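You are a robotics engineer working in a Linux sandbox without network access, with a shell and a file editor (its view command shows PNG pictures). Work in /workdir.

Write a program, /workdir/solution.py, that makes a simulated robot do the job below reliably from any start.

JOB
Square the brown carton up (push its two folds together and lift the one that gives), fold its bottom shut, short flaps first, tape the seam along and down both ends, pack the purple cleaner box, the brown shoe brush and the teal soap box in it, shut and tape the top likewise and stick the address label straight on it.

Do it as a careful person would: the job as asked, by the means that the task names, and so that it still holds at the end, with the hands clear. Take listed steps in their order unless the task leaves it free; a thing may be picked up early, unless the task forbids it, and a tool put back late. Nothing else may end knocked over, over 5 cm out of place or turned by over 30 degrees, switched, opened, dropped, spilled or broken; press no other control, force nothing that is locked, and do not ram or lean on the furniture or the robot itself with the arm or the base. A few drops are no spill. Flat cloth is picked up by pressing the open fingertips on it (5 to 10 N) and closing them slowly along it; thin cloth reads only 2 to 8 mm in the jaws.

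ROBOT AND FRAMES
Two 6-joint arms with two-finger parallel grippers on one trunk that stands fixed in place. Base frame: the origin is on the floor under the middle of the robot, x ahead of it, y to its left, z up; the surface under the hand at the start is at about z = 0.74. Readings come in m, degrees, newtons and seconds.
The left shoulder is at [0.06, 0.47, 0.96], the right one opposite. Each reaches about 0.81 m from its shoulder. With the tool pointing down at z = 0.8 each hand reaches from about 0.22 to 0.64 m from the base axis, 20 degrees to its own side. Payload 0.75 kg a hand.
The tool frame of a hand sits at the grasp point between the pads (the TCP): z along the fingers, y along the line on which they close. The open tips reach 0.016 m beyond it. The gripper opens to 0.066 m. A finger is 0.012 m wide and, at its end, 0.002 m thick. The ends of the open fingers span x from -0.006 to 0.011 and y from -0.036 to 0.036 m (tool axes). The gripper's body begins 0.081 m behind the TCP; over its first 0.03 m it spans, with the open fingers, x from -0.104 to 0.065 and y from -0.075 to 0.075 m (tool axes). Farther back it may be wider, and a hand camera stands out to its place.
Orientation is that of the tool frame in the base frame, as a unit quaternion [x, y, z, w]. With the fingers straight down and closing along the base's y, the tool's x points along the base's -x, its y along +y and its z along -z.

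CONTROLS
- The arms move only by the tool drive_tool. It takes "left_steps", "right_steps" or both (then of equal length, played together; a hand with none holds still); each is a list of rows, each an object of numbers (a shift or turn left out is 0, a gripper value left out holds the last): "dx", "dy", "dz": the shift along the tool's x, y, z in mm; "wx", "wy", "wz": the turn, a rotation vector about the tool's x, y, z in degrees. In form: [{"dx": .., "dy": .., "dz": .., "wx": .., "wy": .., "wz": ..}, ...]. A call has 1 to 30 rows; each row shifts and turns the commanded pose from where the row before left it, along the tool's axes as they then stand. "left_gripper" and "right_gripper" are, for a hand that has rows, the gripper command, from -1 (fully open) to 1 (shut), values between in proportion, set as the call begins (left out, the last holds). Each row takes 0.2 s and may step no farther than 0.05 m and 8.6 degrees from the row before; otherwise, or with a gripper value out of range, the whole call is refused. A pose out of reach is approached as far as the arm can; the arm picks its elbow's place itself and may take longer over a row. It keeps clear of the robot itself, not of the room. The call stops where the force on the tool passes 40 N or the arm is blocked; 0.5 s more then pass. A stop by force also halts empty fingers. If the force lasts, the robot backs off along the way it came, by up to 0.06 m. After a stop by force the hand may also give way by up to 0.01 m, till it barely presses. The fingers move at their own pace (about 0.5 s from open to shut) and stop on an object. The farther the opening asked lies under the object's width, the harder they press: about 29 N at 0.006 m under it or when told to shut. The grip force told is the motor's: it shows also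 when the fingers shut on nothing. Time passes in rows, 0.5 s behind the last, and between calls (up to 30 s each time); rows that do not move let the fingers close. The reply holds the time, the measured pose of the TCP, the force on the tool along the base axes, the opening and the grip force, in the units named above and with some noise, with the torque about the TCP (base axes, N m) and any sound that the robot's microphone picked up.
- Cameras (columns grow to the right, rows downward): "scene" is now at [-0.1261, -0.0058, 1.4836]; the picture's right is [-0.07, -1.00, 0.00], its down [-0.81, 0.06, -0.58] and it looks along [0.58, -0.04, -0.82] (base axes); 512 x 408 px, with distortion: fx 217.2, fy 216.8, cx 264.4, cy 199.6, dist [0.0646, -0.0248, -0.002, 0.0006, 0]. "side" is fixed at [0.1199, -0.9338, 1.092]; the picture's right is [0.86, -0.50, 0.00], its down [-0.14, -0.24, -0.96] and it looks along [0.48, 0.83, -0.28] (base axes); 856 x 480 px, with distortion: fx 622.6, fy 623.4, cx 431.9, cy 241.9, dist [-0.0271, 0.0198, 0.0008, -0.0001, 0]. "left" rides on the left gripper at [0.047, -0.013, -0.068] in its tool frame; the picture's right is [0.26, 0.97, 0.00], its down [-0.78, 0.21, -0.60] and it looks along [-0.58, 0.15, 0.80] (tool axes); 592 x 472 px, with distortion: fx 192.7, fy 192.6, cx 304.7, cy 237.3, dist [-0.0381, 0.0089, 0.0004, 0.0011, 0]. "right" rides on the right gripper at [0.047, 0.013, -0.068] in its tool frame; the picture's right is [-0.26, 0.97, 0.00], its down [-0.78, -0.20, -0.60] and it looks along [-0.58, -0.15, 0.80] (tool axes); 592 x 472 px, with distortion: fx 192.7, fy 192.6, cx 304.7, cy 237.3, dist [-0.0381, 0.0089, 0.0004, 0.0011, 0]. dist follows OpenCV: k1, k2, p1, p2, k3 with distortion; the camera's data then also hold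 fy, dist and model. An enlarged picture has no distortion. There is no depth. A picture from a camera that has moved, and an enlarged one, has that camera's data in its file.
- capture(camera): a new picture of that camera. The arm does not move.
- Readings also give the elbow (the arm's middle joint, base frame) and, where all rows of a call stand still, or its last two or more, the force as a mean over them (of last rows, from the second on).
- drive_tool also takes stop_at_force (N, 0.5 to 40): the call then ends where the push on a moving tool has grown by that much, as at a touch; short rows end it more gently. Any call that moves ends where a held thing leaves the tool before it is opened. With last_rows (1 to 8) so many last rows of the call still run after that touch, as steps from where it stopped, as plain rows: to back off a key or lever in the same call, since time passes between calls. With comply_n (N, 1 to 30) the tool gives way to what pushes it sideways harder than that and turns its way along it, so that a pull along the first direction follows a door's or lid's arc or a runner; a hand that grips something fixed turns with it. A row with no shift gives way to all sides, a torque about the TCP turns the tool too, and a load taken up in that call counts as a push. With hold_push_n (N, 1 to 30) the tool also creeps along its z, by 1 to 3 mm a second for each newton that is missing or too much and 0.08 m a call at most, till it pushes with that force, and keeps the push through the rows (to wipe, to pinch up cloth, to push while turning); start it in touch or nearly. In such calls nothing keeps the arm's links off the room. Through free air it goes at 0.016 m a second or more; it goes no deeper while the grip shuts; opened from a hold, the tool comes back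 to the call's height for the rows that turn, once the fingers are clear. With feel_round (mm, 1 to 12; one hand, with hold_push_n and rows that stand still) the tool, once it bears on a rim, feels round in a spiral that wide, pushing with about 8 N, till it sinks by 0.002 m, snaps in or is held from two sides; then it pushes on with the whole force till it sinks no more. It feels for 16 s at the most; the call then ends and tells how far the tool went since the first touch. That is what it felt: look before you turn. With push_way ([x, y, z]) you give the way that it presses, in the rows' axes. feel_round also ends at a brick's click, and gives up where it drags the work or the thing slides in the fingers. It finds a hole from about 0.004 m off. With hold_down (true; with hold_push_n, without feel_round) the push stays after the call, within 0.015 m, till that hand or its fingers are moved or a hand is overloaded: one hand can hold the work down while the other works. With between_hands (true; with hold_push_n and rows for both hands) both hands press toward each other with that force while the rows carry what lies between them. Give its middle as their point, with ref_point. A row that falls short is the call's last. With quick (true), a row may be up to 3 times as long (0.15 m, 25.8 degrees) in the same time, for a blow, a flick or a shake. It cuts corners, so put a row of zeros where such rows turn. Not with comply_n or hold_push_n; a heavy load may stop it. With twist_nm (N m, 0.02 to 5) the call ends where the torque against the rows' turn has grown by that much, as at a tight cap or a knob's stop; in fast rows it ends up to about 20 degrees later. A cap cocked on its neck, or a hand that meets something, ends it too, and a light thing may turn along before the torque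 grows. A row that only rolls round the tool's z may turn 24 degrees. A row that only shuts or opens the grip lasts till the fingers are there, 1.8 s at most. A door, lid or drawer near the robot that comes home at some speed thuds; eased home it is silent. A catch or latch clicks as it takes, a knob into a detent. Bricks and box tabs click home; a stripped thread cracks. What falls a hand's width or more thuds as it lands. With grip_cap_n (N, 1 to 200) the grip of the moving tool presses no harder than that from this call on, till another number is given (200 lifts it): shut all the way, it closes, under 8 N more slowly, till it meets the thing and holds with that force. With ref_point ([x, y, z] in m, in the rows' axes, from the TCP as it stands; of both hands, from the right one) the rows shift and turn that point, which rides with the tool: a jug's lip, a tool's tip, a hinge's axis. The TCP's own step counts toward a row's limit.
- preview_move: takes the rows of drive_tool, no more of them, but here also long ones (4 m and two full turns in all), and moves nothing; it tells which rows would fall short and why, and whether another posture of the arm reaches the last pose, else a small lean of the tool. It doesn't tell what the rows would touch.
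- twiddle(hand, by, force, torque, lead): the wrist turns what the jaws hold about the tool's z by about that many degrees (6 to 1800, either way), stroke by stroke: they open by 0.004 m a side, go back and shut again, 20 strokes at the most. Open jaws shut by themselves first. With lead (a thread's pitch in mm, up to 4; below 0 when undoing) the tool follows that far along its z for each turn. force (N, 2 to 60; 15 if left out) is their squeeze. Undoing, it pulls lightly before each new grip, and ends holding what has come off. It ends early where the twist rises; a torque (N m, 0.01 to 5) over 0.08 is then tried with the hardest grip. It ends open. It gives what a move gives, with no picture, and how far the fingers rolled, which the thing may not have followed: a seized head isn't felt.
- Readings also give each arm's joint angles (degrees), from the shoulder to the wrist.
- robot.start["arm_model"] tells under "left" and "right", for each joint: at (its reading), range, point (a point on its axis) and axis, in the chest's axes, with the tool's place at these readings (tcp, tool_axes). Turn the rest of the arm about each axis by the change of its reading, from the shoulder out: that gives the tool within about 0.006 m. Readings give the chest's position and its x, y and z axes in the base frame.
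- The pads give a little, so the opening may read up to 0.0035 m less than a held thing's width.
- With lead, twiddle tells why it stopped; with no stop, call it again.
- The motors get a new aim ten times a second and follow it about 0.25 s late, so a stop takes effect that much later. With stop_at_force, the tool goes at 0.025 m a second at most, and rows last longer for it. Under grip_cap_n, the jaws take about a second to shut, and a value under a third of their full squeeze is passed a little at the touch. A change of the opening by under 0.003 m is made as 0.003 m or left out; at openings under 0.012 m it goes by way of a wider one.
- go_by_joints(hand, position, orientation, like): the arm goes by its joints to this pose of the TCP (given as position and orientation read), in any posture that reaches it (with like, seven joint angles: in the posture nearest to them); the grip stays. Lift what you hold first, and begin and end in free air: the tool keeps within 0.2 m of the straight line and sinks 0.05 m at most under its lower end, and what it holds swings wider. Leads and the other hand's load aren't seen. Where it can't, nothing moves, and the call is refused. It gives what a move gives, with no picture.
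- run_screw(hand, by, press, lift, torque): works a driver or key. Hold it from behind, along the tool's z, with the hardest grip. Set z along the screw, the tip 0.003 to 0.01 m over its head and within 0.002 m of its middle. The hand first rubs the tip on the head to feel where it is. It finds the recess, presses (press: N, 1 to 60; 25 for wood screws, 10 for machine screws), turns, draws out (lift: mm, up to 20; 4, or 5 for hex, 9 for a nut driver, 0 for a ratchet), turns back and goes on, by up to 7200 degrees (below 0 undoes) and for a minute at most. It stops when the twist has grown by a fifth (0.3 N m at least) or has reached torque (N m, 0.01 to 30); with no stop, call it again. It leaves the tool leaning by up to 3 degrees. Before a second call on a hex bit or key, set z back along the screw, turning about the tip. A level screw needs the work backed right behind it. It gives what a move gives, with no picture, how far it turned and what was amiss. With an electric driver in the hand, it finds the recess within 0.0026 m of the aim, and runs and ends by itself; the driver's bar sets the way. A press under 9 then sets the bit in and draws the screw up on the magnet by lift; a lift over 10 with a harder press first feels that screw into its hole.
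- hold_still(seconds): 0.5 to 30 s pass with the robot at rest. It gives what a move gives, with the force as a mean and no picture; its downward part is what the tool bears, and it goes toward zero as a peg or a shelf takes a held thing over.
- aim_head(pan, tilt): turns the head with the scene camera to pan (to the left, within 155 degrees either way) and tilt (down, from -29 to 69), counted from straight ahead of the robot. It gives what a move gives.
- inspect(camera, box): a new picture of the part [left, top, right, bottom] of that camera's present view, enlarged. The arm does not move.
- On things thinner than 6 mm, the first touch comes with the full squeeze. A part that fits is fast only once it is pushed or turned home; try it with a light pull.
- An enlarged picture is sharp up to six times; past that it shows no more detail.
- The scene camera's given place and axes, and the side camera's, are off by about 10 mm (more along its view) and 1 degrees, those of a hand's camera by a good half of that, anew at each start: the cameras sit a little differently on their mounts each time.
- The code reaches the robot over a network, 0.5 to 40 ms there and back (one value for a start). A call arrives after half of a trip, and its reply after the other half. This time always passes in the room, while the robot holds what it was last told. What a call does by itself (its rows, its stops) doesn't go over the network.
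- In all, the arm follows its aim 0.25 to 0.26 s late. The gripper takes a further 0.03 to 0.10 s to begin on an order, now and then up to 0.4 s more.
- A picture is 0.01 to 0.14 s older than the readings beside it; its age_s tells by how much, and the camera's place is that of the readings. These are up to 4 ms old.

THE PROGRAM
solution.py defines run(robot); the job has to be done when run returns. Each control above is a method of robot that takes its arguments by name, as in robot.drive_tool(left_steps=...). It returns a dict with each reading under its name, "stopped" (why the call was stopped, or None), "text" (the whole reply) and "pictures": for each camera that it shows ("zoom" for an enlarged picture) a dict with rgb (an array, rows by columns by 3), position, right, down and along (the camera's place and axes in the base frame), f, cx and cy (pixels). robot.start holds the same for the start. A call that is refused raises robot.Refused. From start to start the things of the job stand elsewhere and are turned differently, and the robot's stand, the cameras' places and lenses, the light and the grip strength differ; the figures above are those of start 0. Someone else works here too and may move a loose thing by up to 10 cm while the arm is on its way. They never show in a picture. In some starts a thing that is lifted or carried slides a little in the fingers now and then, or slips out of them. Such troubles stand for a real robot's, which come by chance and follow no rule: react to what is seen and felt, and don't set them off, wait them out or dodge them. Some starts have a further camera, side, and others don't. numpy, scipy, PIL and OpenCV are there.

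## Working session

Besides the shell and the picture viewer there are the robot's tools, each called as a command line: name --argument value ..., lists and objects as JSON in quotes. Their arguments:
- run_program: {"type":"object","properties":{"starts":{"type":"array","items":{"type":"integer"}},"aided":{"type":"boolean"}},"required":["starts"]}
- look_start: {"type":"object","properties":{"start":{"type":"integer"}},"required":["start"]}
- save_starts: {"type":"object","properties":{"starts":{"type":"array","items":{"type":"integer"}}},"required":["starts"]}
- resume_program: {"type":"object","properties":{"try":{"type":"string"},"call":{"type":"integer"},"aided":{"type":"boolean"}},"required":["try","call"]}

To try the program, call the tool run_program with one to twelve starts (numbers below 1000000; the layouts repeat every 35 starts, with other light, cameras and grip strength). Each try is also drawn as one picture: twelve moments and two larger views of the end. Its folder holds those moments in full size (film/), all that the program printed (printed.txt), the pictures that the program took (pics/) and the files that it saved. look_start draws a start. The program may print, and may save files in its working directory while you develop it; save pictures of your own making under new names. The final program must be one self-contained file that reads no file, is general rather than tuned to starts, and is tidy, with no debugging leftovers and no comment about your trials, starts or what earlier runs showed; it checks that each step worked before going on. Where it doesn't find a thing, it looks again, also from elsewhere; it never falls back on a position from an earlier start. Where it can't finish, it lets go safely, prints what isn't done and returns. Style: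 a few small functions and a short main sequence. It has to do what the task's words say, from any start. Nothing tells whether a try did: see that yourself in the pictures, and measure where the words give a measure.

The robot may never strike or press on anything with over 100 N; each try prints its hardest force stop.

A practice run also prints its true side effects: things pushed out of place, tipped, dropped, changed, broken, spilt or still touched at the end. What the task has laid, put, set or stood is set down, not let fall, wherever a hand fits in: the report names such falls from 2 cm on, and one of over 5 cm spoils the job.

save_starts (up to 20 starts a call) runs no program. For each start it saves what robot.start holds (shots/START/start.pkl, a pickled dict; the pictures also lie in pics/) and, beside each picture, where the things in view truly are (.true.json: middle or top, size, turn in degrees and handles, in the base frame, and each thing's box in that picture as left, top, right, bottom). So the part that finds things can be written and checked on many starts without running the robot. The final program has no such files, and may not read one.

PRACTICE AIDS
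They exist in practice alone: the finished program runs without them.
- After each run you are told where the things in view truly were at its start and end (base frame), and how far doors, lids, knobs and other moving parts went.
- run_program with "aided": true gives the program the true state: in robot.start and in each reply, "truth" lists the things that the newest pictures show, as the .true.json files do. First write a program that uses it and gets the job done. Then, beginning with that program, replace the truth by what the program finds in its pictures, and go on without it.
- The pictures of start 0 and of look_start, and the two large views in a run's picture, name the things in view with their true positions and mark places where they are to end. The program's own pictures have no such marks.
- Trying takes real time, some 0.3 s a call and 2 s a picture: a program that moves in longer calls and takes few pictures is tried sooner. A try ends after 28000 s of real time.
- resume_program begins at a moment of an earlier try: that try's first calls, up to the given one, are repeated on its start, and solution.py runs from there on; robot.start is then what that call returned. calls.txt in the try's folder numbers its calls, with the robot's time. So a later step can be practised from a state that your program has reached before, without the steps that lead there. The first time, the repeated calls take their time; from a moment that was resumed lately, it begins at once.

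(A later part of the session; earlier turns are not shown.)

```bash
cd /workdir && cat src/a_base.py src/b_robot.py
```

```text
"""Erects, tapes, packs, closes and labels the brown carton with two arms.

Lengths are in metres, angles in degrees, places in the base frame. A pose is (position, rotation matrix).
Everything is found by fitting silhouettes of known shapes to the colours in the head camera's pictures.
"""
import copy
import itertools
import math
import re
from dataclasses import dataclass, replace

import cv2
import numpy as np
from scipy.optimize import least_squares
from scipy.spatial.transform import Rotation

TABLE = 0.74
UP = np.array([0.0, 0.0, 1.0])
LEFT, RIGHT = "left", "right"
SIDE = {LEFT: 1, RIGHT: -1}


class Failed(Exception):
    """A step could not be done."""


# ------------------------------------------------------------------ geometry

def vec(*values):
    return np.array(values, float)


def sin(angle):
    return math.sin(math.radians(angle))


def cos(angle):
    return math.cos(math.radians(angle))


def unit(v):
    return np.asarray(v, float) / np.linalg.norm(v)


def wrap(angle, period=360):
    return (angle + period / 2) % period - period / 2


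def turn(rotvec):
    return cv2.Rodrigues(np.radians(np.asarray(rotvec, float)))[0]


def turn_of(R):
    return Rotation.from_matrix(R).as_rotvec(degrees=True)


def rot_x(a):
    return np.array([[1, 0, 0], [0, cos(a), -sin(a)], [0, sin(a), cos(a)]])


def rot_y(a):
    return np.array([[cos(a), 0, sin(a)], [0, 1, 0], [-sin(a), 0, cos(a)]])


def rot_z(a):
    return np.array([[cos(a), -sin(a), 0], [sin(a), cos(a), 0], [0, 0, 1]])


def heading(yaw):
    """The level direction at this yaw and the one to its left."""
    return vec(cos(yaw), sin(yaw), 0), vec(-sin(yaw), cos(yaw), 0)


def tilted(toward, angle):
    """Straight down, tilted toward a level direction."""
    return toward * sin(angle) - UP * cos(angle)


def frame(z, x):
    """The tool orientation with fingers along z and its x axis nearest to x."""
    z = unit(z)
    x = unit(x - (x @ z) * z)
    return np.column_stack([x, np.cross(z, x), z])


def blend(a, b, part):
    return a[0] + (b[0] - a[0]) * part, a[1] @ turn(turn_of(a[1].T @ b[1]) * part)


def shifted(pose, by):
    return pose[0] + by, pose[1]


def cuboid(xs, ys, zs):
    return np.array(list(itertools.product(xs, ys, zs)), float)


CORNERS = cuboid((-1, 1), (-1, 1), (-1, 1))


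def cylinder(x, y, radius, zs):
    return np.array([(x + radius * cos(a), y + radius * sin(a), z) for z in zs for a in range(0, 360, 12)])


# ------------------------------------------------------------------ the arms

SHOULDER = {LEFT: vec(.06, .47, .96), RIGHT: vec(.06, -.47, .96)}
UPPER_ARM, FOREARM, HAND, KINK = .3059, .3, .2, 11.2
LIMITS = np.array([(-175, 175), (-104, 70), (2, 178), (-175, 175), (-105, 126), (-175, 175)])
PLAY = vec(.22, .75, .56, .31, .36, .3)     # friction keeps each joint this far behind its aim
FINGERTIP, OPEN = vec(.003, 0, .016), .066
DOWN = np.diag([-1.0, 1.0, -1.0])
REST = {LEFT: (vec(.28, .50, 1.05), DOWN), RIGHT: (vec(.28, -.55, 1.05), DOWN)}


def forward(hand, q):
    s = -SIDE[hand]
    upper, fore = rot_z(s * q[0]) @ rot_y(q[1] + KINK), rot_z(s * q[0]) @ rot_y(q[1] + q[2])
    R = fore @ rot_z(s * q[3]) @ rot_y(q[4]) @ rot_z(s * q[5])
    return SHOULDER[hand] + upper[:, 2] * UPPER_ARM + fore[:, 2] * FOREARM + R[:, 2] * HAND, R


def to_wrist(hand, pose):
    return pose[0] - pose[1][:, 2] * HAND - SHOULDER[hand]


def inverse(hand, pose, near=None):
    """The joint angles for a pose (those closest to near, if given), or None out of reach."""
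    d, s = to_wrist(hand, pose), -SIDE[hand]
    span = np.linalg.norm(d)
    if not .1 < span < UPPER_ARM + FOREARM - .002:
        return None
    pan, dip = np.degrees([math.atan2(d[1], d[0]), math.acos(d[2] / span)])
    upper = dip - math.degrees(math.acos((UPPER_ARM ** 2 + span ** 2 - FOREARM ** 2) / (2 * UPPER_ARM * span)))
    fore = dip + math.degrees(math.acos((FOREARM ** 2 + span ** 2 - UPPER_ARM ** 2) / (2 * FOREARM * span)))
    M = (rot_z(pan) @ rot_y(fore)).T @ pose[1]
    wrist = np.degrees([s * math.atan2(M[1, 2], M[0, 2]), math.acos(np.clip(M[2, 2], -1, 1)),
                        s * math.atan2(M[2, 1], -M[2, 0])])
    q = vec(s * pan, upper - KINK, fore - upper + KINK, *wrist)
    if near is None:
        return q
    flipped = q * vec(1, 1, 1, 1, -1, 1) + vec(0, 0, 0, 180, 0, 180)
    return min((near + wrap(k - near) for k in (q, flipped)), key=lambda k: np.abs(k - near).sum())


def room(q):
    """How far the joints are from their ends."""
    return -99.0 if q is None else float(np.minimum(q - LIMITS[:, 0], LIMITS[:, 1] - q).min())


def by_tip(point, R):
    return point - R @ FINGERTIP, R


def leaning(hand, pose):
    """The pose, with the wrist leant toward the shoulder as far as the arm's length calls for."""
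    p, R = pose
    for _ in range(40):
        d = to_wrist(hand, (p, R))
        if np.linalg.norm(d) < .585:
            break
        R = turn(unit(np.cross(R[:, 2], d)) * 1.5) @ R
    return p, R


def rows_between(a, b, step, angle):
    distance, rotation = np.linalg.norm(b[0] - a[0]), np.linalg.norm(turn_of(a[1].T @ b[1]))
    return max(1, math.ceil(max(distance / step, rotation / angle) - 1e-6))


class Arm:
    """Where one arm is meant to be, and what is known of its errors."""

    def __init__(self, hand, reply):
        self.hand = hand
        self.offset = np.zeros(6)           # true joint angles minus those read
        self.loaded = False
        self.start_from(reply)

    def reading(self, reply):
        return np.delete(reply[f"{self.hand}_joint angles"], 2)

    def start_from(self, reply):
        self.joints = self.reading(reply) + self.offset
        self.way, self.bias = np.zeros(6), np.zeros(6)
        self.command = self.aim(self.joints)

    def aim(self, q):
        """The command that brings the arm to these joint angles in spite of its weight and friction."""
        upper, fore = sin(q[1] + KINK), sin(q[1] + q[2])
        hand = fore * cos(q[4]) + cos(q[1] + q[2]) * cos(q[3]) * sin(q[4])
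        sag = vec(0, 1.17 * upper + .68 * fore + .16 * hand, .32 * fore + .13 * hand, 0, 0, 0)
        play = PLAY + vec(0, .39 * abs(sag[1]), 0, 0, 0, 0)
        return forward(self.hand, q - self.offset + self.bias + play * self.way - sag)

    def aims(self, path):
        """The commands for a path of joint angles; the first one only takes up the play."""
        commands = []
        for q in path:
            self.way = np.where(np.abs(q - self.joints) > .02, np.sign(q - self.joints), self.way)
            commands += [self.aim(q)] if commands else [self.aim(self.joints), self.aim(q)]
            self.joints = q
        return commands

    def row(self, pose):
        p, R = self.command
        self.command = pose
        step = np.r_[R.T @ (pose[0] - p) * 1000, turn_of(R.T @ pose[1])]
        return dict(zip(("dx", "dy", "dz", "wx", "wy", "wz"), step.tolist()))


class Rig:
    """Moves the hands to true poses. A waypoint is a dict with a pose for one hand or for each."""

    def __init__(self, robot):
        self.robot, self.reply, self.heard = robot, robot.start, []
        self.arms = {hand: Arm(hand, robot.start) for hand in SIDE}

    def joints(self, hand):
        return self.arms[hand].reading(self.reply) + self.arms[hand].offset

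    def pose(self, hand):
        return forward(hand, self.joints(hand))

    def goal(self, hand):
        return forward(hand, self.arms[hand].joints)

    def width(self, hand):
        return self.reply[f"{hand}_gripper_width"]

    def wait(self, seconds):
        self.reply = self.robot.hold_still(seconds=seconds)

    def grip(self, widths):
        """Sets the opening of the jaws; 0 shuts them."""
        for hand, width in widths.items():
            self.arms[hand].loaded &= width == 0
        self.play({hand: [self.arms[hand].command] * 3 for hand in widths}, widths)

    def take(self, hands, least, most):
        """Shuts the jaws and checks that they hold something of about the right width."""
        self.grip(dict.fromkeys(hands, 0))
        if not all(least < self.width(hand) < most for hand in hands):
            raise Failed("the jaws did not close on the thing")
        for hand in hands:
            self.arms[hand].loaded = True

    def move(self, *waypoints, step=.04, jaws=None, settle=False):
        """Moves along straight lines, by this step at most in each row."""
        paths = {hand: [self.arms[hand].joints] for waypoint in waypoints for hand in waypoint}
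        for waypoint in waypoints:
            starts = {hand: forward(hand, path[-1]) for hand, path in paths.items()}
            rows = max(rows_between(starts[hand], pose, step, 7.5) for hand, pose in waypoint.items())
            for row, (hand, path) in itertools.product(range(rows), paths.items()):
                q = inverse(hand, blend(starts[hand], waypoint.get(hand, starts[hand]), (row + 1) / rows), path[-1])
                if room(q) < 1:
                    raise Failed(f"the {hand} arm does not reach")
                path.append(q)
        self.follow(paths, jaws, settle)

    def swing(self, waypoint, point=np.zeros(3), jaws=None, settle=False):
        """Turns the wrist joints evenly to a pose, while a point in the tool's frame goes straight there."""
        ends = {hand: inverse(hand, pose) for hand, pose in waypoint.items()}
        for hand, q in ends.items():
            if room(q) < 1:
                raise Failed(f"the {hand} arm does not reach")
        rows = max(max(math.ceil(np.abs(q - self.arms[hand].joints).max() / 7),
                       rows_between(self.goal(hand), waypoint[hand], .04, 7.5)) for hand, q in ends.items())
        self.follow({hand: straightened(hand, np.linspace(self.arms[hand].joints, q, rows + 1), point)
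                     for hand, q in ends.items()}, jaws, settle)

    def follow(self, paths, jaws, settle):
        self.play({hand: self.arms[hand].aims(path[1:]) for hand, path in paths.items()}, jaws)
        for _ in range(2 if settle else 0):
            off = [hand for hand in paths if np.linalg.norm(self.pose(hand)[0] - self.goal(hand)[0]) > .002]
            for arm in map(self.arms.get, off):
                error = arm.joints - self.joints(arm.hand)
                arm.bias = np.clip(arm.bias + error, -3, 3)
                arm.way = np.where(np.abs(error) > .15, np.sign(error), arm.way)
            if off:
                self.play({hand: [self.arms[hand].aim(self.arms[hand].joints)] for hand in off})

    def play(self, commands, jaws=None):
        """Sends commanded poses as rows, in as many calls as they need."""
        jaws = jaws or {}
        count = max(map(len, commands.values()))
        commands = {hand: [self.arms[hand].command] * count for hand in jaws} | commands
        rows, last = [], {hand: self.arms[hand].command for hand in commands}
        for poses in zip(*commands.values()):
            poses = dict(zip(commands, poses))
            parts = max(rows_between(last[hand], pose, .049, 8.5) for hand, pose in poses.items())
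            rows += [{h: blend(last[h], pose, (i + 1) / parts) for h, pose in poses.items()} for i in range(parts)]
            last = poses
        grippers = {f"{hand}_gripper": 1 - 2 * min(width / OPEN, 1) for hand, width in jaws.items()}
        for first in range(0, len(rows), 30):
            steps = {f"{h}_steps": [self.arms[h].row(row[h]) for row in rows[first:first + 30]] for h in commands}
            self.reply = self.robot.drive_tool(**steps, **grippers)
            self.heard += re.findall(r"\b(rip|snap)\b", self.reply["text"])
            trouble = self.reply["stopped"] or "out of reach" in self.reply["text"] and "a pose is out of reach"
            if trouble:
                for hand in commands:
                    self.arms[hand].start_from(self.reply)
                raise Failed(trouble)

    def jump(self, hand, pose):
        """Goes by the joints through free air; this also clears any drift of the commanded pose."""
        arm = self.arms[hand]
        q = inverse(hand, pose)
        p, R = forward(hand, q - arm.offset)
        self.reply = self.robot.go_by_joints(hand=hand, position=p.tolist(), like=np.insert(q, 2, 0).tolist(),
                                             orientation=Rotation.from_matrix(R).as_quat().tolist())
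        arm.start_from(self.reply)
        if self.reply["stopped"]:
            raise Failed(self.reply["stopped"])
        arm.joints, arm.command = q, (p, R)


def straightened(hand, path, point):
    """A path of joint angles, with shoulder and elbow set so that a point in the tool's frame goes straight."""
    def place(q):
        p, R = forward(hand, q)
        return p + R @ point

    for q, target in zip(path[1:-1], np.linspace(place(path[0]), place(path[-1]), len(path))[1:-1]):
        for _ in range(3):
            here = place(q)
            J = np.column_stack([place(q + nudge) - here for nudge in np.eye(6)[:3]])
            q[:3] += np.linalg.solve(J.T @ J + 2e-7 * np.eye(3), J.T @ (target - here))
            q[2] = max(q[2], KINK + 15)
    return path
```

```bash
cd /workdir && cat src/c_view.py src/d_things.py src/e_eyes.py
```

```text
# ------------------------------------------------------------------ pictures

MAT, PALE, DARK, CARD, TAPE, RED, PURPLE, TEAL, WOOD = range(9)
HUES = {MAT: (-.15, .155), PALE: (0, .02), CARD: (.195, -.305), TAPE: (.42, -.72), RED: (1.0, -.05),
        PURPLE: (.1, .52), TEAL: (-.62, .06), WOOD: (.31, -.13)}    # log(red/green), log(blue/green)
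WHITE_OVER_MAT = vec(1.77, 1.52, 1.30)


def white_of(rgb, otherwise):
    """How a white surface shows in this picture, judged by the blue mat."""
    r, g, b = cv2.blur(rgb, (5, 5)).reshape(-1, 3).T.astype(float)
    blue = (b > r * 1.17) & (b > g * 1.03) & (g > r * 1.06) & (g < r * 1.45) & (b > 85)
    if blue.mean() < .03:
        return otherwise
    return np.median(np.stack([r, g, b], 1)[blue], 0) * WHITE_OVER_MAT


def disc(radius):
    return cv2.getStructuringElement(cv2.MORPH_ELLIPSE, (2 * max(1, round(radius)) + 1,) * 2)


class View:
    """A picture with its camera and the kind of colour of each pixel."""

    def __init__(self, picture, white=vec(220, 220, 220)):
        self.rgb = picture["rgb"]
        self.origin = vec(*picture["position"])
        self.axes = np.column_stack([picture[k] for k in ("right", "down", "along")])
        self.focal = vec(picture["f"], picture.get("fy", picture["f"]))
        self.centre = vec(picture["cx"], picture["cy"])
        self.size = vec(*self.rgb.shape[1::-1])
        if picture.get("dist") is not None:
            K = np.array([[self.focal[0], 0, self.centre[0]], [0, self.focal[1], self.centre[1]], [0, 0, 1]])
            self.rgb = cv2.undistort(self.rgb, K, vec(*picture["dist"]))
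        self.white = white_of(self.rgb, white)
        colour = (cv2.GaussianBlur(self.rgb.astype(np.float32), (0, 0), .9) + 2) / self.white
        self.light = colour.mean(2)
        hue = np.log(colour[..., ::2] / colour[..., 1:2])
        away = [((hue - h) ** 2).sum(2) for h in HUES.values()]
        self.kind = np.array(list(HUES))[np.argmin(away, 0)]
        self.kind[(self.kind == WOOD) & (self.light > .45)] = CARD
        for kind, least in ((PALE, .52), (MAT, .34)):
            self.kind[(self.kind == kind) & (self.light < least)] = DARK
        self.kind[self.light < .08] = DARK

    def corrected(self, fix):
        """This view with its camera shifted by fix[:3] and turned by fix[3:]."""
        view = copy.copy(self)
        view.origin, view.axes = self.origin + fix[:3], turn(fix[3:]) @ self.axes
        return view

    def project(self, points):
        seen = (points - self.origin) @ self.axes
        return seen[..., :2] / np.maximum(seen[..., 2:], .005) * self.focal + self.centre

    def scale(self, point):
        """Pixels to the metre at this point."""
        return self.focal[0] / max((point - self.origin) @ self.axes[:, 2], .03)

    def on_level(self, pixel, z):
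        ray = self.axes @ np.append((pixel - self.centre) / self.focal, 1)
        return self.origin + ray * (z - self.origin[2]) / ray[2]

    def sample(self, image, points):
        columns, rows = np.clip(np.round(self.project(points)), 0, self.size - 1).astype(int).T
        return image[rows, columns].T

    def votes(self, pro, contra, fill=0):
        """+1 where the colour speaks for a thing, -1 where against it, 0 where it may be hidden."""
        yes = np.isin(self.kind, pro).astype(np.uint8)
        yes = cv2.morphologyEx(yes, cv2.MORPH_CLOSE, disc(fill)) if fill else yes
        return np.where(yes, 1, -1 * np.isin(self.kind, contra)).astype(np.float32)

    def outline(self, solids):
        """The silhouette of some convex solids, each given by its corners."""
        mask = np.zeros(self.kind.shape, np.uint8)
        for corners in solids:
            pixels = np.round(np.clip(self.project(corners), -4000, 4000) * 16).astype(np.int32)
            cv2.fillConvexPoly(mask, cv2.convexHull(pixels), 1, cv2.LINE_8, 4)
        return mask

    def score(self, votes, solids):
        return cv2.sumElems(votes * self.outline(solids))[0]


def climb(score, start, steps, rounds=5):
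    """Pattern search for the highest score, with steps that halve from round to round."""
    x, best, steps = vec(*start), score(vec(*start)), np.diag(vec(*steps))
    for _ in range(rounds):
        for _ in range(20):
            before = x
            for step in steps:
                for sign in (1, -1):
                    value = score(x + sign * step)
                    if value > best:
                        x, best = x + sign * step, value
                        break
            if x is before:
                break
            stride = x - before
            while (value := score(x + stride)) > best:
                x, best = x + stride, value
        steps = steps / 2
    return x


def best_shift(votes, template, reach):
    """The shift in pixels, up to reach, at which the template gathers the most votes, and their sum."""
    left, top, width, height = cv2.boundingRect((template != 0).astype(np.uint8))
    if not width:
        return vec(0, 0), 0
    reach = int(reach)
    area = np.pad(votes, reach)[top:top + height + 2 * reach, left:left + width + 2 * reach]
    match = cv2.matchTemplate(area, template[top:top + height, left:left + width].astype(np.float32), cv2.TM_CCORR)
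    _, best, _, at = cv2.minMaxLoc(match)
    return vec(*at) - reach, best


# ------------------------------------------------------------------ the things and their shapes

HALF_LENGTH, HALF_WIDTH, FLAP, CARD_THICKNESS = .110, .075, .075, .004
SHORT_HINGE, LONG_HINGE = .042, .046        # from the middle of the walls' height
HALF_TUBE = LONG_HINGE + FLAP


@dataclass(frozen=True)
class Thing:
    """Something on the table: the middle of its footprint, its yaw, its size and its colours."""
    x: float
    y: float
    yaw: float
    size: tuple = (0, 0, 0)
    colours: tuple = ()
    name: str = ""
    yaws = range(-90, 90, 15)               # the ways it may be turned
    loose = ()                              # what else about it can change

    def at(self, along=0.0, across=0.0, z=TABLE):
        u, w = heading(self.yaw)
        return vec(self.x, self.y, z) + u * along + w * across

    def place(self, points):
        return points @ rot_z(self.yaw).T + self.at()

    def moved(self, by):
        return replace(self, x=self.x + by[0], y=self.y + by[1])

    def toward(self, other, part):
        return replace(self.moved((other.at() - self.at()) * part), yaw=self.yaw + (other.yaw - self.yaw) * part)

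    def solids(self):
        length, width, height = self.size
        return [self.place(cuboid((-length / 2, length / 2), (-width / 2, width / 2), (0, height)))]

    def points(self):
        """Points all over the block that it takes up."""
        sides = [np.linspace(-side / 2, side / 2, 2 + int(side / .012)) for side in self.size]
        return self.place(cuboid(*sides) + UP * self.size[2] / 2)

    def distance(self, points):
        """How far the nearest of these points is from its footprint; below 0 inside."""
        out = np.abs((points - self.at()) @ rot_z(self.yaw))[:, :2] - vec(*self.size[:2]) / 2
        return (np.linalg.norm(np.maximum(out, 0), axis=1) + np.minimum(out.max(1), 0)).min(initial=1.0)


def tube(shear, upper, lower):
    """The carton's walls and flaps round its middle, z along its opening. Flaps: near, far, left, right."""
    u, across = vec(1, 0, 0), vec(cos(shear), sin(shear), 0)
    end_out, side_out = vec(sin(shear), -cos(shear), 0), vec(0, 1, 0)
    walls = [(-u * HALF_LENGTH, across * HALF_WIDTH, -end_out, SHORT_HINGE),
             (u * HALF_LENGTH, across * HALF_WIDTH, end_out, SHORT_HINGE),
             (across * HALF_WIDTH, u * HALF_LENGTH, side_out, LONG_HINGE),
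             (-across * HALF_WIDTH, u * HALF_LENGTH, -side_out, LONG_HINGE)]
    half, solids = CARD_THICKNESS / 2, []
    for (inner, span, out, hinge), *angles in zip(walls, upper, lower):
        middle = inner + out * half
        solids.append(middle + CORNERS @ [span, out * half, UP * hinge])
        for end, angle in zip((UP, -UP), angles):
            way, normal = end * cos(angle) - out * sin(angle), end * sin(angle) + out * cos(angle)
            solids.append(middle + end * hinge + way * FLAP / 2 + CORNERS @ [span * .985, normal * half, way * FLAP / 2])
    return solids


@dataclass(frozen=True)
class Sleeve(Thing):
    """The carton lying on its front wall, placed by that wall; shear is 2 when flat and 90 when square."""
    colours: tuple = (CARD,)
    name: str = "carton"
    shear: float = 2.0
    yaws = range(-140, -39, 10)

    @property
    def loose(self):
        return ("shear",) if self.shear > 2 else ()

    def solids(self):
        middle = vec(HALF_WIDTH * cos(self.shear), 0, CARD_THICKNESS + HALF_WIDTH * sin(self.shear))
        return [self.place(s @ rot_x(90).T + middle) for s in tube(self.shear, (0,) * 4, (0,) * 4)]

    def flat(self):
        """The block that it takes up when flat."""
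        return Thing(*self.at(HALF_WIDTH)[:2], self.yaw, (2 * (HALF_LENGTH + HALF_WIDTH), 2 * HALF_TUBE, .013))


@dataclass(frozen=True)
class Box(Thing):
    """The carton with an end up: on its open top flaps (legs), or on its shut bottom. Flaps fold in up to 90."""
    size: tuple = (.228, .158, .096)
    colours: tuple = (CARD, TAPE)
    name: str = "carton"
    legs: bool = True
    near: float = 0.0
    far: float = 0.0
    left: float = 0.0
    right: float = 0.0
    yaws = range(-130, 50, 10)

    @property
    def loose(self):
        return tuple(flap for flap in ("near", "far", "left", "right") if getattr(self, flap) < 80)

    @property
    def middle(self):
        return TABLE + LONG_HINGE + (FLAP if self.legs else .001)

    @property
    def top(self):
        return self.middle + LONG_HINGE + CARD_THICKNESS / 2

    def solids(self):
        parts = tube(90, (self.near, self.far, self.left, self.right), (0 if self.legs else 90,) * 4)
        return [self.place(s + UP * (self.middle - TABLE)) for s in parts]


GUN_HEIGHT = .029                           # of its middle plane, as it lies on its side
ROLLER = vec(.1415, -.0505, 0)              # gun axes: x to the nose, y to the roll's side, z out of the roll
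GUN_GRIP = vec(-.05, -.0176, -.002)
HANDLE = cuboid((-.1535, -.025), (-.0286, -.0066), (-.018, .018))
ROLL = cylinder(.034, .0095, .053, (-.023, .025))
HUB = cylinder(.034, .0095, .037, (.026,))
NOSE = cylinder(*ROLLER[:2], .0125, (-.023, .025))


@dataclass(frozen=True)
class Gun(Thing):
    colours: tuple = (TAPE, RED)
    name: str = "tape gun"
    yaws = range(-180, 180, 12)

    def solids(self):
        return [self.place(part + UP * GUN_HEIGHT) for part in (HANDLE, ROLL)]

    def points(self):
        handle = np.vstack(np.linspace(HANDLE[:4], HANDLE[4:], 12))
        return self.place(np.vstack([handle, ROLL, NOSE]) + UP * GUN_HEIGHT)


@dataclass(frozen=True)
class Label(Thing):
    size: tuple = (.09, .06, .075)          # its height is that at which it lies
    colours: tuple = (PALE,)
    name: str = "label"
    yaws = range(-50, 51, 10)

    def solids(self):
        return [super().solids()[0][1::2]]

    def with_feeder(self):
        """Points all over the label and the feeder that it sticks out of."""
        feeder = Thing(*self.at(.038)[:2], self.yaw, (.118, .12, .075))
        return np.vstack([self.points(), feeder.points()])


CLEANER = Thing(.4, .15, 0, (.135, .042, .042), (PURPLE,), "cleaner box")
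BRUSH = Thing(.4, .15, 0, (.104, .04, .033), (WOOD,), "shoe brush")
SOAP = Thing(.4, .15, 0, (.07, .045, .028), (TEAL,), "soap box")


def hand_clearance(pose, width, points):
    """How far the nearest of these points is from the hand with this opening; below 0 inside."""
    x, y, z = ((points - pose[0]) @ pose[1]).T
    taper = np.clip((.016 - z) / .055, 0, 1)
    fingers = np.max([np.abs(x - .002) - .006 - .02 * taper, np.abs(y) - width / 2 - .002 - .023 * taper, z - .016], 0)
    rail = np.max([np.abs(x) - .03, np.abs(y) - .075, z + .081, -.11 - z], 0)
    cameras = np.max([x - .062, -.11 - x, np.abs(y) - .03, z + .072, -.145 - z], 0)
    return np.min([fingers, rail, cameras], initial=1.0)


# ------------------------------------------------------------------ finding things

FINGER = {side: np.array([(x, side * y, z) for z, xs, ys in ((.016, (-.0013, .0087), (0,)),
                                                             (-.014, (-.012, .0137), (.002, .014)))
                          for x in xs for y in ys]) + vec(0, side * OPEN / 2, 0) for side in (1, -1)}


def middle_of(thing):
    corners = np.vstack(thing.solids())
    return (corners.min(0) + corners.max(0)) / 2


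def votes_for(view, thing):
    contra = [kind for kind in (MAT, PALE, CARD) if kind not in thing.colours]
    return view.votes(thing.colours, contra, .004 * view.scale(middle_of(thing)))


def ringed(view, thing):
    """A template that is +1 on the thing's silhouette and -1 on a ring round it."""
    mask = view.outline(thing.solids())
    return 2.0 * mask - cv2.dilate(mask, disc(min(.009 * view.scale(middle_of(thing)), 15)))


def fitted(view, guess):
    """The thing near this guess whose silhouette fits the picture best."""
    votes, names = votes_for(view, guess), ("x", "y", "yaw") + guess.loose
    start = vec(*(getattr(guess, name) for name in names))

    def thing(values):
        return replace(guess, **dict(zip(names, values.tolist())))

    def score(values):
        return view.score(votes, thing(values).solids()) - 3 * np.abs(values - start)[3:].sum()

    return thing(climb(score, start, (.006, .006, 3) + (8,) * len(guess.loose)))


def searched(view, guess, reach):
    """The best place and yaw for a thing within this distance of the guess."""
    votes, middle, found = votes_for(view, guess), middle_of(guess), []
    for yaw in guess.yaws:
        thing = replace(guess, yaw=yaw)
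        shift, score = best_shift(votes, ringed(view, thing), min(reach * view.scale(middle), 400))
        found.append((score, thing.moved(view.on_level(view.project(middle) + shift, middle[2]) - middle)))
    best = [fitted(view, thing) for _, thing in sorted(found, key=lambda item: -item[0])[:2]]
    return max(best, key=lambda thing: agreement(view, thing))


def agreement(view, thing):
    """1 where the picture shows just this silhouette, near 0 or below where it does not bear it out."""
    votes, template = votes_for(view, thing), ringed(view, thing)
    pixels = view.project(np.vstack(thing.solids()))
    inside, ring = votes[template > 0], votes[template < 0]
    if (pixels < 0).any() or (pixels > view.size).any() or not len(ring) or (inside > 0).mean() < .3:
        return -1.0
    return 1 - 4 * (inside < 0).sum() / (inside != 0).sum() - 1.5 * (ring > 0).mean()


def fingertips(view, pose, reach):
    """Those of the two open fingertips that show clearly: each one's place in the tool's frame, and its pixel."""
    votes = np.where(view.kind == DARK, 1, -1).astype(np.float32)
    tips = {side: FINGER[side][:2].mean(0) for side in FINGER}
    scale, templates = view.scale(pose[0]), {}
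    for side, tip in tips.items():
        window = np.zeros(view.kind.shape, np.uint8)
        cv2.circle(window, np.int32(view.project(pose[0] + pose[1] @ tip)).tolist(), int(.015 * scale), 1, -1)
        templates[side] = window * (2.0 * view.outline([FINGER[side] @ pose[1].T + pose[0]]) - 1)
    rough, _ = best_shift(votes, sum(templates.values()), reach * scale)
    found = []
    for side, template in templates.items():
        shift, score = best_shift(votes, np.roll(template, rough[::-1].astype(int), (0, 1)), .007 * scale)
        if score > .8 * np.abs(template).sum():
            found.append((tips[side], view.project(pose[0] + pose[1] @ tips[side]) + rough + shift))
    return found


class Eyes:
    """The head camera, held still, and the cameras on the hands."""

    def __init__(self, rig):
        self.rig, self.robot, self.fix = rig, rig.robot, np.zeros(6)
        self.mount = {hand: np.zeros(3) for hand in SIDE}       # errors of the hand cameras' places
        self.robot.aim_head(pan=0, tilt=52)
        self.whole = View(self.robot.capture(camera="scene")["pictures"]["scene"])

    def look(self, point, radius):
        """An enlarged picture of the surroundings of a point."""
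        whole = self.whole
        half = whole.size * min(.5, radius * whole.scale(point) / whole.size[0])
        middle = np.clip(whole.project(point), half, whole.size - half)
        reply = self.robot.inspect(camera="scene", box=np.r_[middle - half, middle + half].astype(int).tolist())
        return View(reply["pictures"]["zoom"], whole.white).corrected(self.fix)

    def from_hand(self, hand):
        reply = self.rig.reply = self.robot.capture(camera=hand)
        view, (p, R) = View(reply["pictures"][hand], self.whole.white), self.rig.pose(hand)
        read = Rotation.from_quat(reply[f"{hand}_orientation"]).as_matrix()
        view.origin = p + R @ (read.T @ (view.origin - reply[f"{hand}_position"]) + self.mount[hand])
        view.axes = R @ read.T @ view.axes
        return view

    def views(self, thing):
        """Pictures that may show a thing: a close one, a wide one, and what the hands see."""
        radius = np.ptp(np.vstack(thing.solids()), axis=0).max() * .65 + .11
        yield self.look(middle_of(thing), radius)
        yield self.look(middle_of(thing), .55)
        for hand in SIDE:
            yield self.from_hand(hand)

    def find(self, guess, reach=.3):
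        """The thing as it is now; it is looked for where it was, then all round, then from the hands."""
        for number, view in enumerate(self.views(guess)):
            thing = fitted(view, guess)
            if agreement(view, thing) < .7:
                thing = max(thing, searched(view, guess, reach), key=lambda t: agreement(view, t))
            if agreement(view, thing) > .45:
                closer = next(self.views(thing)) if number else view
                again = fitted(closer, thing)
                return again if agreement(closer, again) > .45 else thing
        raise Failed(f"the {guess.name} is not to be seen")
```

```bash
cd /workdir && cat exp2.py exp3.py exp4.py
```

```text
from lib1 import *
def square(g,c,yaw,top=125):
    u=Rz(yaw)@A(1,0,0); v=np.cross(UP,u); o=A(c[0],c[1],Z)
    def W(s,t,a,h,w):
        R=frame(-s*u*sind(t)-UP*cosd(t),x=-v); return tip(o+u*a+UP*h+s*R[:,1]*w,R)
    L=lambda t,a,h:W(-1,t,a,h+zl,0); Rr=lambda a,h:W(1,35,a,h+zr,.033); zl=zr=0
    g.go(left=L(40,-.125,.03),right=Rr(.275,.03),lg_=1,rg=-1)
    g.go(left=L(40,-.125,.006),right=Rr(.275,.006),mm=10); g.go(left=L(40,-.125,-.002),right=Rr(.275,-.002),mm=3); g.show('touch')
    zl,zr=g.at('left')[0][2]-L(40,0,0)[0][2],g.at('right')[0][2]-Rr(0,0)[0][2]; print(zl,zr)
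    def C(th):
        pre=np.interp(th,[0,15,40,70],[.010,.010,.006,.002]); r=.15-np.interp(th,[15,60],[0,.004])
        return Rr(.11+r*cosd(th)-pre,.004+r*sind(th))
    g.go(left=L(40,-.12,.002),right=Rr(.27,.0095),mm=10); g.show('hover')
    g.go(left=L(40,-.104,.002),right=C(2),mm=6); look(g,'push')
    g.go(right=[C(t) for t in(7,12,18)],mm=8); look(g,'18')
    g.go(right=[C(t) for t in(25,32,40,50,60)],left=[L(40,-.106,.002),L(40,-.109,.002),L(42,-.112,.003),L(45,-.114,.004)],mm=15); look(g,'60')
    g.go(right=[C(t) for t in(70,80,90)],left=[L(50,-.114,.01),L(56,-.114,.02),L(62,-.114,.03)],mm=15); look(g,'90')
    g.go(right=[C(t) for t in(100,)],left=L(62,-.12,.03),mm=15); look(g,'100')
    g.go(left=L(62,-.2,.05))
    g.go(right=[C(t) for t in np.linspace(108,top,3)],mm=15); look(g,'top')
    p,R=g.goal['right']
    g.go(right=[(p+UP*.04+u*.06,R),(p+UP*.08+u*.17,R)],mm=15); look(g,'off')
    g.r=g.robot.hold_still(seconds=5); look(g,'later')
def cpose(T):
    th=[t['now'] if 'left' in n or 'right' in n else 180-t['now'] for n,t in T.items() if n.endswith(' wall')]; th=th[0] if th else 90
    e=A(cosd(th),0,sind(th)); n=A(-sind(th),0,cosd(th)); V=A(0,1,0)
    mid={'front':-.075*e-A(0,0,.002),'back':.075*e+A(0,0,.002),'left':A(-.11,0,0)+.002*n,'right':A(.11,0,0)-.002*n}
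    P=[];Q=[]
    for k,m in mid.items():
        w=T.get('brown carton' if k=='front' else f'brown carton {k} wall')
        if w: P.append(m); Q.append(w['centre'])
        for f,s in(('top',1),('bottom',-1)):
            t=T.get(f'brown carton {k} {f} flap')
            if t: P.append(m+V*s*(.046 if k in('front','back') else .042)); Q.append(t['pivot'])
    P,Q=np.array(P),np.array(Q); R=Rot.align_vectors(Q-Q.mean(0),P-P.mean(0))[0].as_matrix(); c=Q.mean(0)-R@P.mean(0)
    return c,R,th
def where(g,tag='',P=A(.38,0,.82),size=.25):
    g.zoom('scene',P,size); T={t['name']:t for t in g.truth}; c,M,th=cpose(T)
    print(f"[{g.r['time_s']}s]",tag,'c',c,'u',M[:,0],'v',M[:,1],'th',th,'|',' '.join(f"{n[13]}{n.split()[3][0]}{t['now']:.0f}" for n,t in sorted(T.items()) if n.endswith(' flap')))
    for n,t in T.items():
        if n not in KNOWN and 'now' not in t and ('tape' in n or 'carton' in n): print('      ',t)
    g.T=T; return c,M,th
def squeeze(c,u,phi,half,t=55):
    fwd=np.cross(UP,u); n=fwd*cosd(phi)-UP*sind(phi)
    return {h:tip(c+s*u*half,frame(-s*u*sind(t)+n*cosd(t),x=s*u)) for h,s in(('left',-1),('right',1))}
def roll(g,c,u,h1,to,phis=(38,128),u2=A(0,-1,0),pre=.006):
    u=unit([u[0],u[1],0]); half=.114+.004
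    def path(L): return {h:[x[h] for x in L] for h in SH}
    g.swing(**squeeze(c+UP*.07,u,phis[0],half+.06),flip=True,lg_=-1,rg=-1); g.go(**squeeze(c,u,phis[0],half+.025),settle=1)
    g.go(**squeeze(c,u,phis[0],half-pre),mm=8); g.show('squeezed')
    end=A(*to,Z+h1); L=[]
    for k in np.linspace(0,1,7):
        p=c+(end-c)*k; p[2]=Z+.16
        L.append(squeeze(p,unit(u+(u2-u)*k),phis[0]+(phis[1]-phis[0])*k,half-pre))
    L.append(squeeze(end+UP*.01,u2,phis[1],half-pre))
    g.go(**path(L[:4]),mm=25); g.show('mid'); where(g,'mid')
    g.go(**path(L[4:]),mm=25)
    g.go(**squeeze(end,u2,phis[1],half-pre),mm=8); g.show('down')
    g.go(**path([squeeze(end,u2,phis[1],half+.02),squeeze(end+UP*.04,u2,phis[1],half+.06)]),mm=15)
from exp2 import *
def path(L): return {h:[x[h] for x in L] for h in L[0]}
def lying(yaw): u=Rz(yaw)@A(1,0,0); return np.column_stack([u,np.cross(UP,u),UP])
def clamp(c,yaw,phi,half):
    u=Rz(yaw)@A(1,0,0); w=rv(-u*phi)@np.cross(UP,u); n=np.cross(u,w); lean=35*cosd(phi)
    return {h:tip(c+s*u*half,frame(-s*u*cosd(lean)-n*sind(lean),y=-s*w)) for h,s in(('left',-1),('right',1))}
def roll(g,c,yaw,end,yaw2,phis=(45,135),pre=.010,high=.16):
    half=.117
    g.swing(**clamp(c+UP*.08,yaw,phis[0],half+.04),lg_=-1,rg=-1); g.go(**clamp(c,yaw,phis[0],half+.02),settle=1); where(g,'pre')
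    g.go(**clamp(c,yaw,phis[0],half-pre),mm=6); g.show('squeezed'); where(g,'squeezed')
    n=round((phis[1]-phis[0])/15); L=[]
    for k in np.linspace(0,1,n+1):
        p=c+(end-c)*k; p[2]=max(p[2]+.02,Z+high-abs(k-.5)*.08)
        L.append(clamp(p,yaw+(yaw2-yaw)*k,phis[0]+(phis[1]-phis[0])*k,half-pre))
    g.go(**path(L[:1]),mm=15); g.show('lift'); where(g,'lift')
    g.go(**path(L[1:n//2+1]),mm=25); g.show('mid'); where(g,'mid')
    g.go(**path(L[n//2+1:]),mm=25); g.show('up'); where(g,'up')
    g.go(**clamp(end,yaw2,phis[1],half-pre),mm=8); g.show('down'); where(g,'down')
    g.go(**path([clamp(end,yaw2,phis[1],half+.02),clamp(end+UP*.08,yaw2,phis[1],half+.05)]),mm=15); where(g,'free')
def pinchpose(c,M,a=54,depth=.022,back=0,end=-1,low=0.):
    u,v,w=M.T; n=-end*v*cosd(a)-w*sind(a)
    return {h:tip(c+s*u*.112+end*v*(.117-depth+back)-w*low,frame(n,x=-w)) for h,s in(('left',-1),('right',1))}
def standup(g,c,y0,to,yaw):
    M=lying(y0)
    g.go(**{h:(g.goal[h][0]*A(1,1,0)+UP*1.0,None) for h in SH})
    g.swing(**pinchpose(c+UP*.15,M,back=.04),lg_=gap(.035),rg=gap(.035)); g.go(**pinchpose(c,M,back=.035),settle=1); g.show('pre'); where(g,'pre')
    g.go(**pinchpose(c,M),mm=10,settle=1); where(g,'in'); g.go(lg_=1,rg=1,wait=3); g.show('pinched'); where(g,'pinched')
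    end=A(*to,Z+.121); L=[]
    for k in np.linspace(0,1,7):
        p=c+(end-c)*k; p[2]=Z+np.interp(k,[0,.3,.7,1],[.10,.15,.16,.16])
        L.append(pinchpose(p,lying(y0+(yaw-y0)*k)@Rx(-70*k)))
    g.go(**path(L[:2]),mm=25); g.show('lift'); where(g,'lift')
    g.go(**path(L[2:4]),mm=25); g.show('mid'); where(g,'mid')
    g.go(**path(L[4:]),mm=25); g.show('up'); where(g,'up')
    M2=lying(yaw)@Rx(-90)
    g.go(**pinchpose(end+UP*.03,M2,a=34),grip_cap_n=3,lg_=1,rg=1,wait=5); g.show('weak'); where(g,'weak')
    g.go(**pinchpose(end,M2,a=34),mm=6); g.show('down'); where(g,'down')
    g.go(lg_=gap(.03),rg=gap(.03),wait=2,grip_cap_n=200); g.go(**pinchpose(end,M2,back=.05,a=10),mm=20); where(g,'free')
from exp3 import *
def axes(yaw): u=Rz(yaw)@A(1,0,0); return u,np.cross(UP,u)
def hinge(c,yaw,s,short,rim):
    """hinge point and inward direction of a flap; s=-1/+1 side along u (short) or across (long)"""
    d=axes(yaw)[0 if short else 1]
    return A(c[0],c[1],rim)+s*d*(.110 if short else .075),-s*d
def onflap(H,inw,ang,r,tilt,x,off=.005,side=0,lean=0):
    e=UP*cosd(ang)+inw*sind(ang); n=UP*sind(ang)-inw*cosd(ang); t=np.cross(UP,inw)
    z=(inw*sind(tilt)-UP*cosd(tilt))*cosd(lean)-x*sind(lean)
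    return tip(H+e*r+n*off+t*side,frame(z,x=x))
def shorts(c,yaw,rim,angs,r=.055,off=.005):
    u,w=axes(yaw)
    return {'left':onflap(*hinge(c,yaw,-1,True,rim),angs[0],r,np.interp(angs[0],[0,90,140],[40,32,28]),-w,off),
            'right':onflap(*hinge(c,yaw,1,True,rim),angs[1],r,np.interp(angs[1],[0,90,140],[0,8,14]),-w,off+np.interp(angs[1],[0,60],[.008,0]),lean=np.interp(angs[1],[30,110],[25,3]))}
def longs(c,yaw,rim,angs,r=.06,off=.005,side=0):
    u,w=axes(yaw)
    return {h:onflap(*hinge(c,yaw,s,False,rim),a,r,45,-u,off,side) for h,s,a in(('left',1,angs[0]),('right',-1,angs[1]))}
def turn(g,c,yaw,to,yaw2):
    def P(c,yaw,up=0):
        u,w=axes(yaw); return {h:tip(A(c[0],c[1],Z+.121+.092+up)+s*u*.112,frame(-UP*cosd(a)-w*sind(a),x=-w)) for h,s,a in(('left',-1,10),('right',1,-25))}
    g.go(**P(c,yaw,.045),lg_=gap(.04),rg=gap(.04),settle=1); g.go(**P(c,yaw),mm=20); g.go(lg_=1,rg=1,wait=3); where(g,'pinched')
    g.go(**path([P(c[:2]+(np.array(to)-c[:2])*k,yaw+(yaw2-yaw)*k,.02) for k in np.linspace(0,1,8)]),mm=25); where(g,'turned')
    g.go(**P(to,yaw2,.002),mm=6); g.go(lg_=gap(.04),rg=gap(.04),wait=2); g.go(**P(to,yaw2,.045),mm=25)
def standing(g,tag=''):
    c,M,th=where(g,tag,A(.38,-.08,.86)); return c,math.degrees(math.atan2(M[1,0],M[0,0]))
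def wedge(c,yaw,z,off=-.035):
    u,w=axes(yaw); return tip(A(c[0],c[1],z)+w*off,frame(-UP,x=w))
def fold_longs(g,rim):
    c,yaw=standing(g,'start')
    L=lambda a,**k:longs(c,yaw,rim+.004,(a,a),**k)
    g.go(left=(g.goal['left'][0]+A(-.02,.05,.04),None))
    g.swing(left=L(-35,r=.14)['left'],right=wedge(c,yaw,rim+.11),rg=-1)
    g.go(left=L(-15)['left'],right=wedge(c,yaw,rim+.03),settle=1); standing(g,'pre')
    g.go(right=wedge(c,yaw,rim-.012),mm=10); g.show(); standing(g,'wedged')
    for a in (20,60,90): g.go(left=[L(x)['left'] for x in(a-15,a)],mm=12); g.show(); standing(g,str(a))
    g.go(right=wedge(c,yaw,rim+.11)); g.swing(right=L(-35,r=.14)['right'],rg=1); g.go(right=L(-15)['right'],settle=1); standing(g,'pre')
    g.go(right=[L(a)['right'] for a in(10,35,60,90)],mm=15); g.show(); standing(g,'both')
    g.go(**L(105),mm=8); g.r=g.robot.hold_still(seconds=8); g.show(); standing(g,'held')
    g.go(**path([L(70),L(30,r=.09)])); standing(g,'off')
def crease(c,yaw,rim,ang,up=0,out=0):
    u,w=axes(yaw); P={}
    for h,s in(('left',-1),('right',1)):
        H,inw=hinge(c,yaw,s,True,rim); t=np.interp(ang,[0,90,152],[40,35,27]); r=np.interp(ang,[0,90,120,152],[.052,.042,.045,.054]); off=np.interp(ang,[60,120,152],[.005,-.003,-.014])
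        p,R=onflap(H,inw,ang,r,t,-w,off); P[h]=(p-.033*(inw*cosd(t)+UP*sind(t))+UP*up-inw*out,R)
    return P
def fold_shorts(g,rim):
    c,yaw=standing(g,'start'); S=lambda a,**k:crease(c,yaw,rim,a,**k)
    g.go(**{h:(g.goal[h][0]+A(0,s*.05,.0),None) for h,s in(('left',1),('right',-1))},lg_=-1,rg=-1)
    g.swing(**S(-15,up=.06,out=.02)); g.go(**S(-15),settle=1); standing(g,'pre')
    g.go(**path([S(a) for a in np.linspace(0,152,9)]),mm=15); g.show('in'); standing(g,'in')
    g.r=g.robot.hold_still(seconds=9)
    g.go(**path([S(a) for a in (130,100)]+[S(90,up=.03),S(90,up=.14,out=.04)]),mm=30); standing(g,'off')
def turn2(g,to,yaw2):
    c,yaw=standing(g,'start')
    def P(c,yaw,up=0):
        u,w=axes(yaw); return {h:tip(A(c[0],c[1],Z+.121+.096+up)+s*(w*.077-u*.05),frame(-UP*cosd(a)+u*sind(a),x=-s*u)) for h,s,a in(('left',1,25),('right',-1,0))}
    g.swing(**P(c,yaw,.06),lg_=gap(.04),rg=gap(.04),settle=1); g.go(**P(c,yaw),mm=20); g.go(lg_=1,rg=1,wait=3); standing(g,'pinched')
    g.go(**path([P(c[:2]+(np.array(to)-c[:2])*k,yaw+(yaw2-yaw)*k,.02) for k in np.linspace(0,1,8)]),mm=25); standing(g,'turned')
    g.go(**P(to,yaw2,.002),mm=6); g.go(lg_=gap(.04),rg=gap(.04),wait=2); g.go(**P(to,yaw2,.06),mm=25)
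def fold_longs(g,rim):
    c,yaw=standing(g,'start'); u,w=axes(yaw)
    L=lambda a,**k:longs(c,yaw,rim+.004,(a,a),**k)
    g.go(**{h:(g.goal[h][0]+s*w*.05,None) for h,s in(('left',1),('right',-1))},lg_=1,rg=1)
    g.swing(**L(-30,r=.15)); g.go(**L(-18),settle=1); standing(g,'pre')
    for a in (20,60,90): g.go(**path([L(x) for x in(a-15,a)]),mm=12); g.show(); standing(g,str(a))
    g.go(**L(108),mm=8); g.r=g.robot.hold_still(seconds=8); g.show(); standing(g,'held')
    g.go(**path([L(70),L(30,r=.09)])); standing(g,'off')
```

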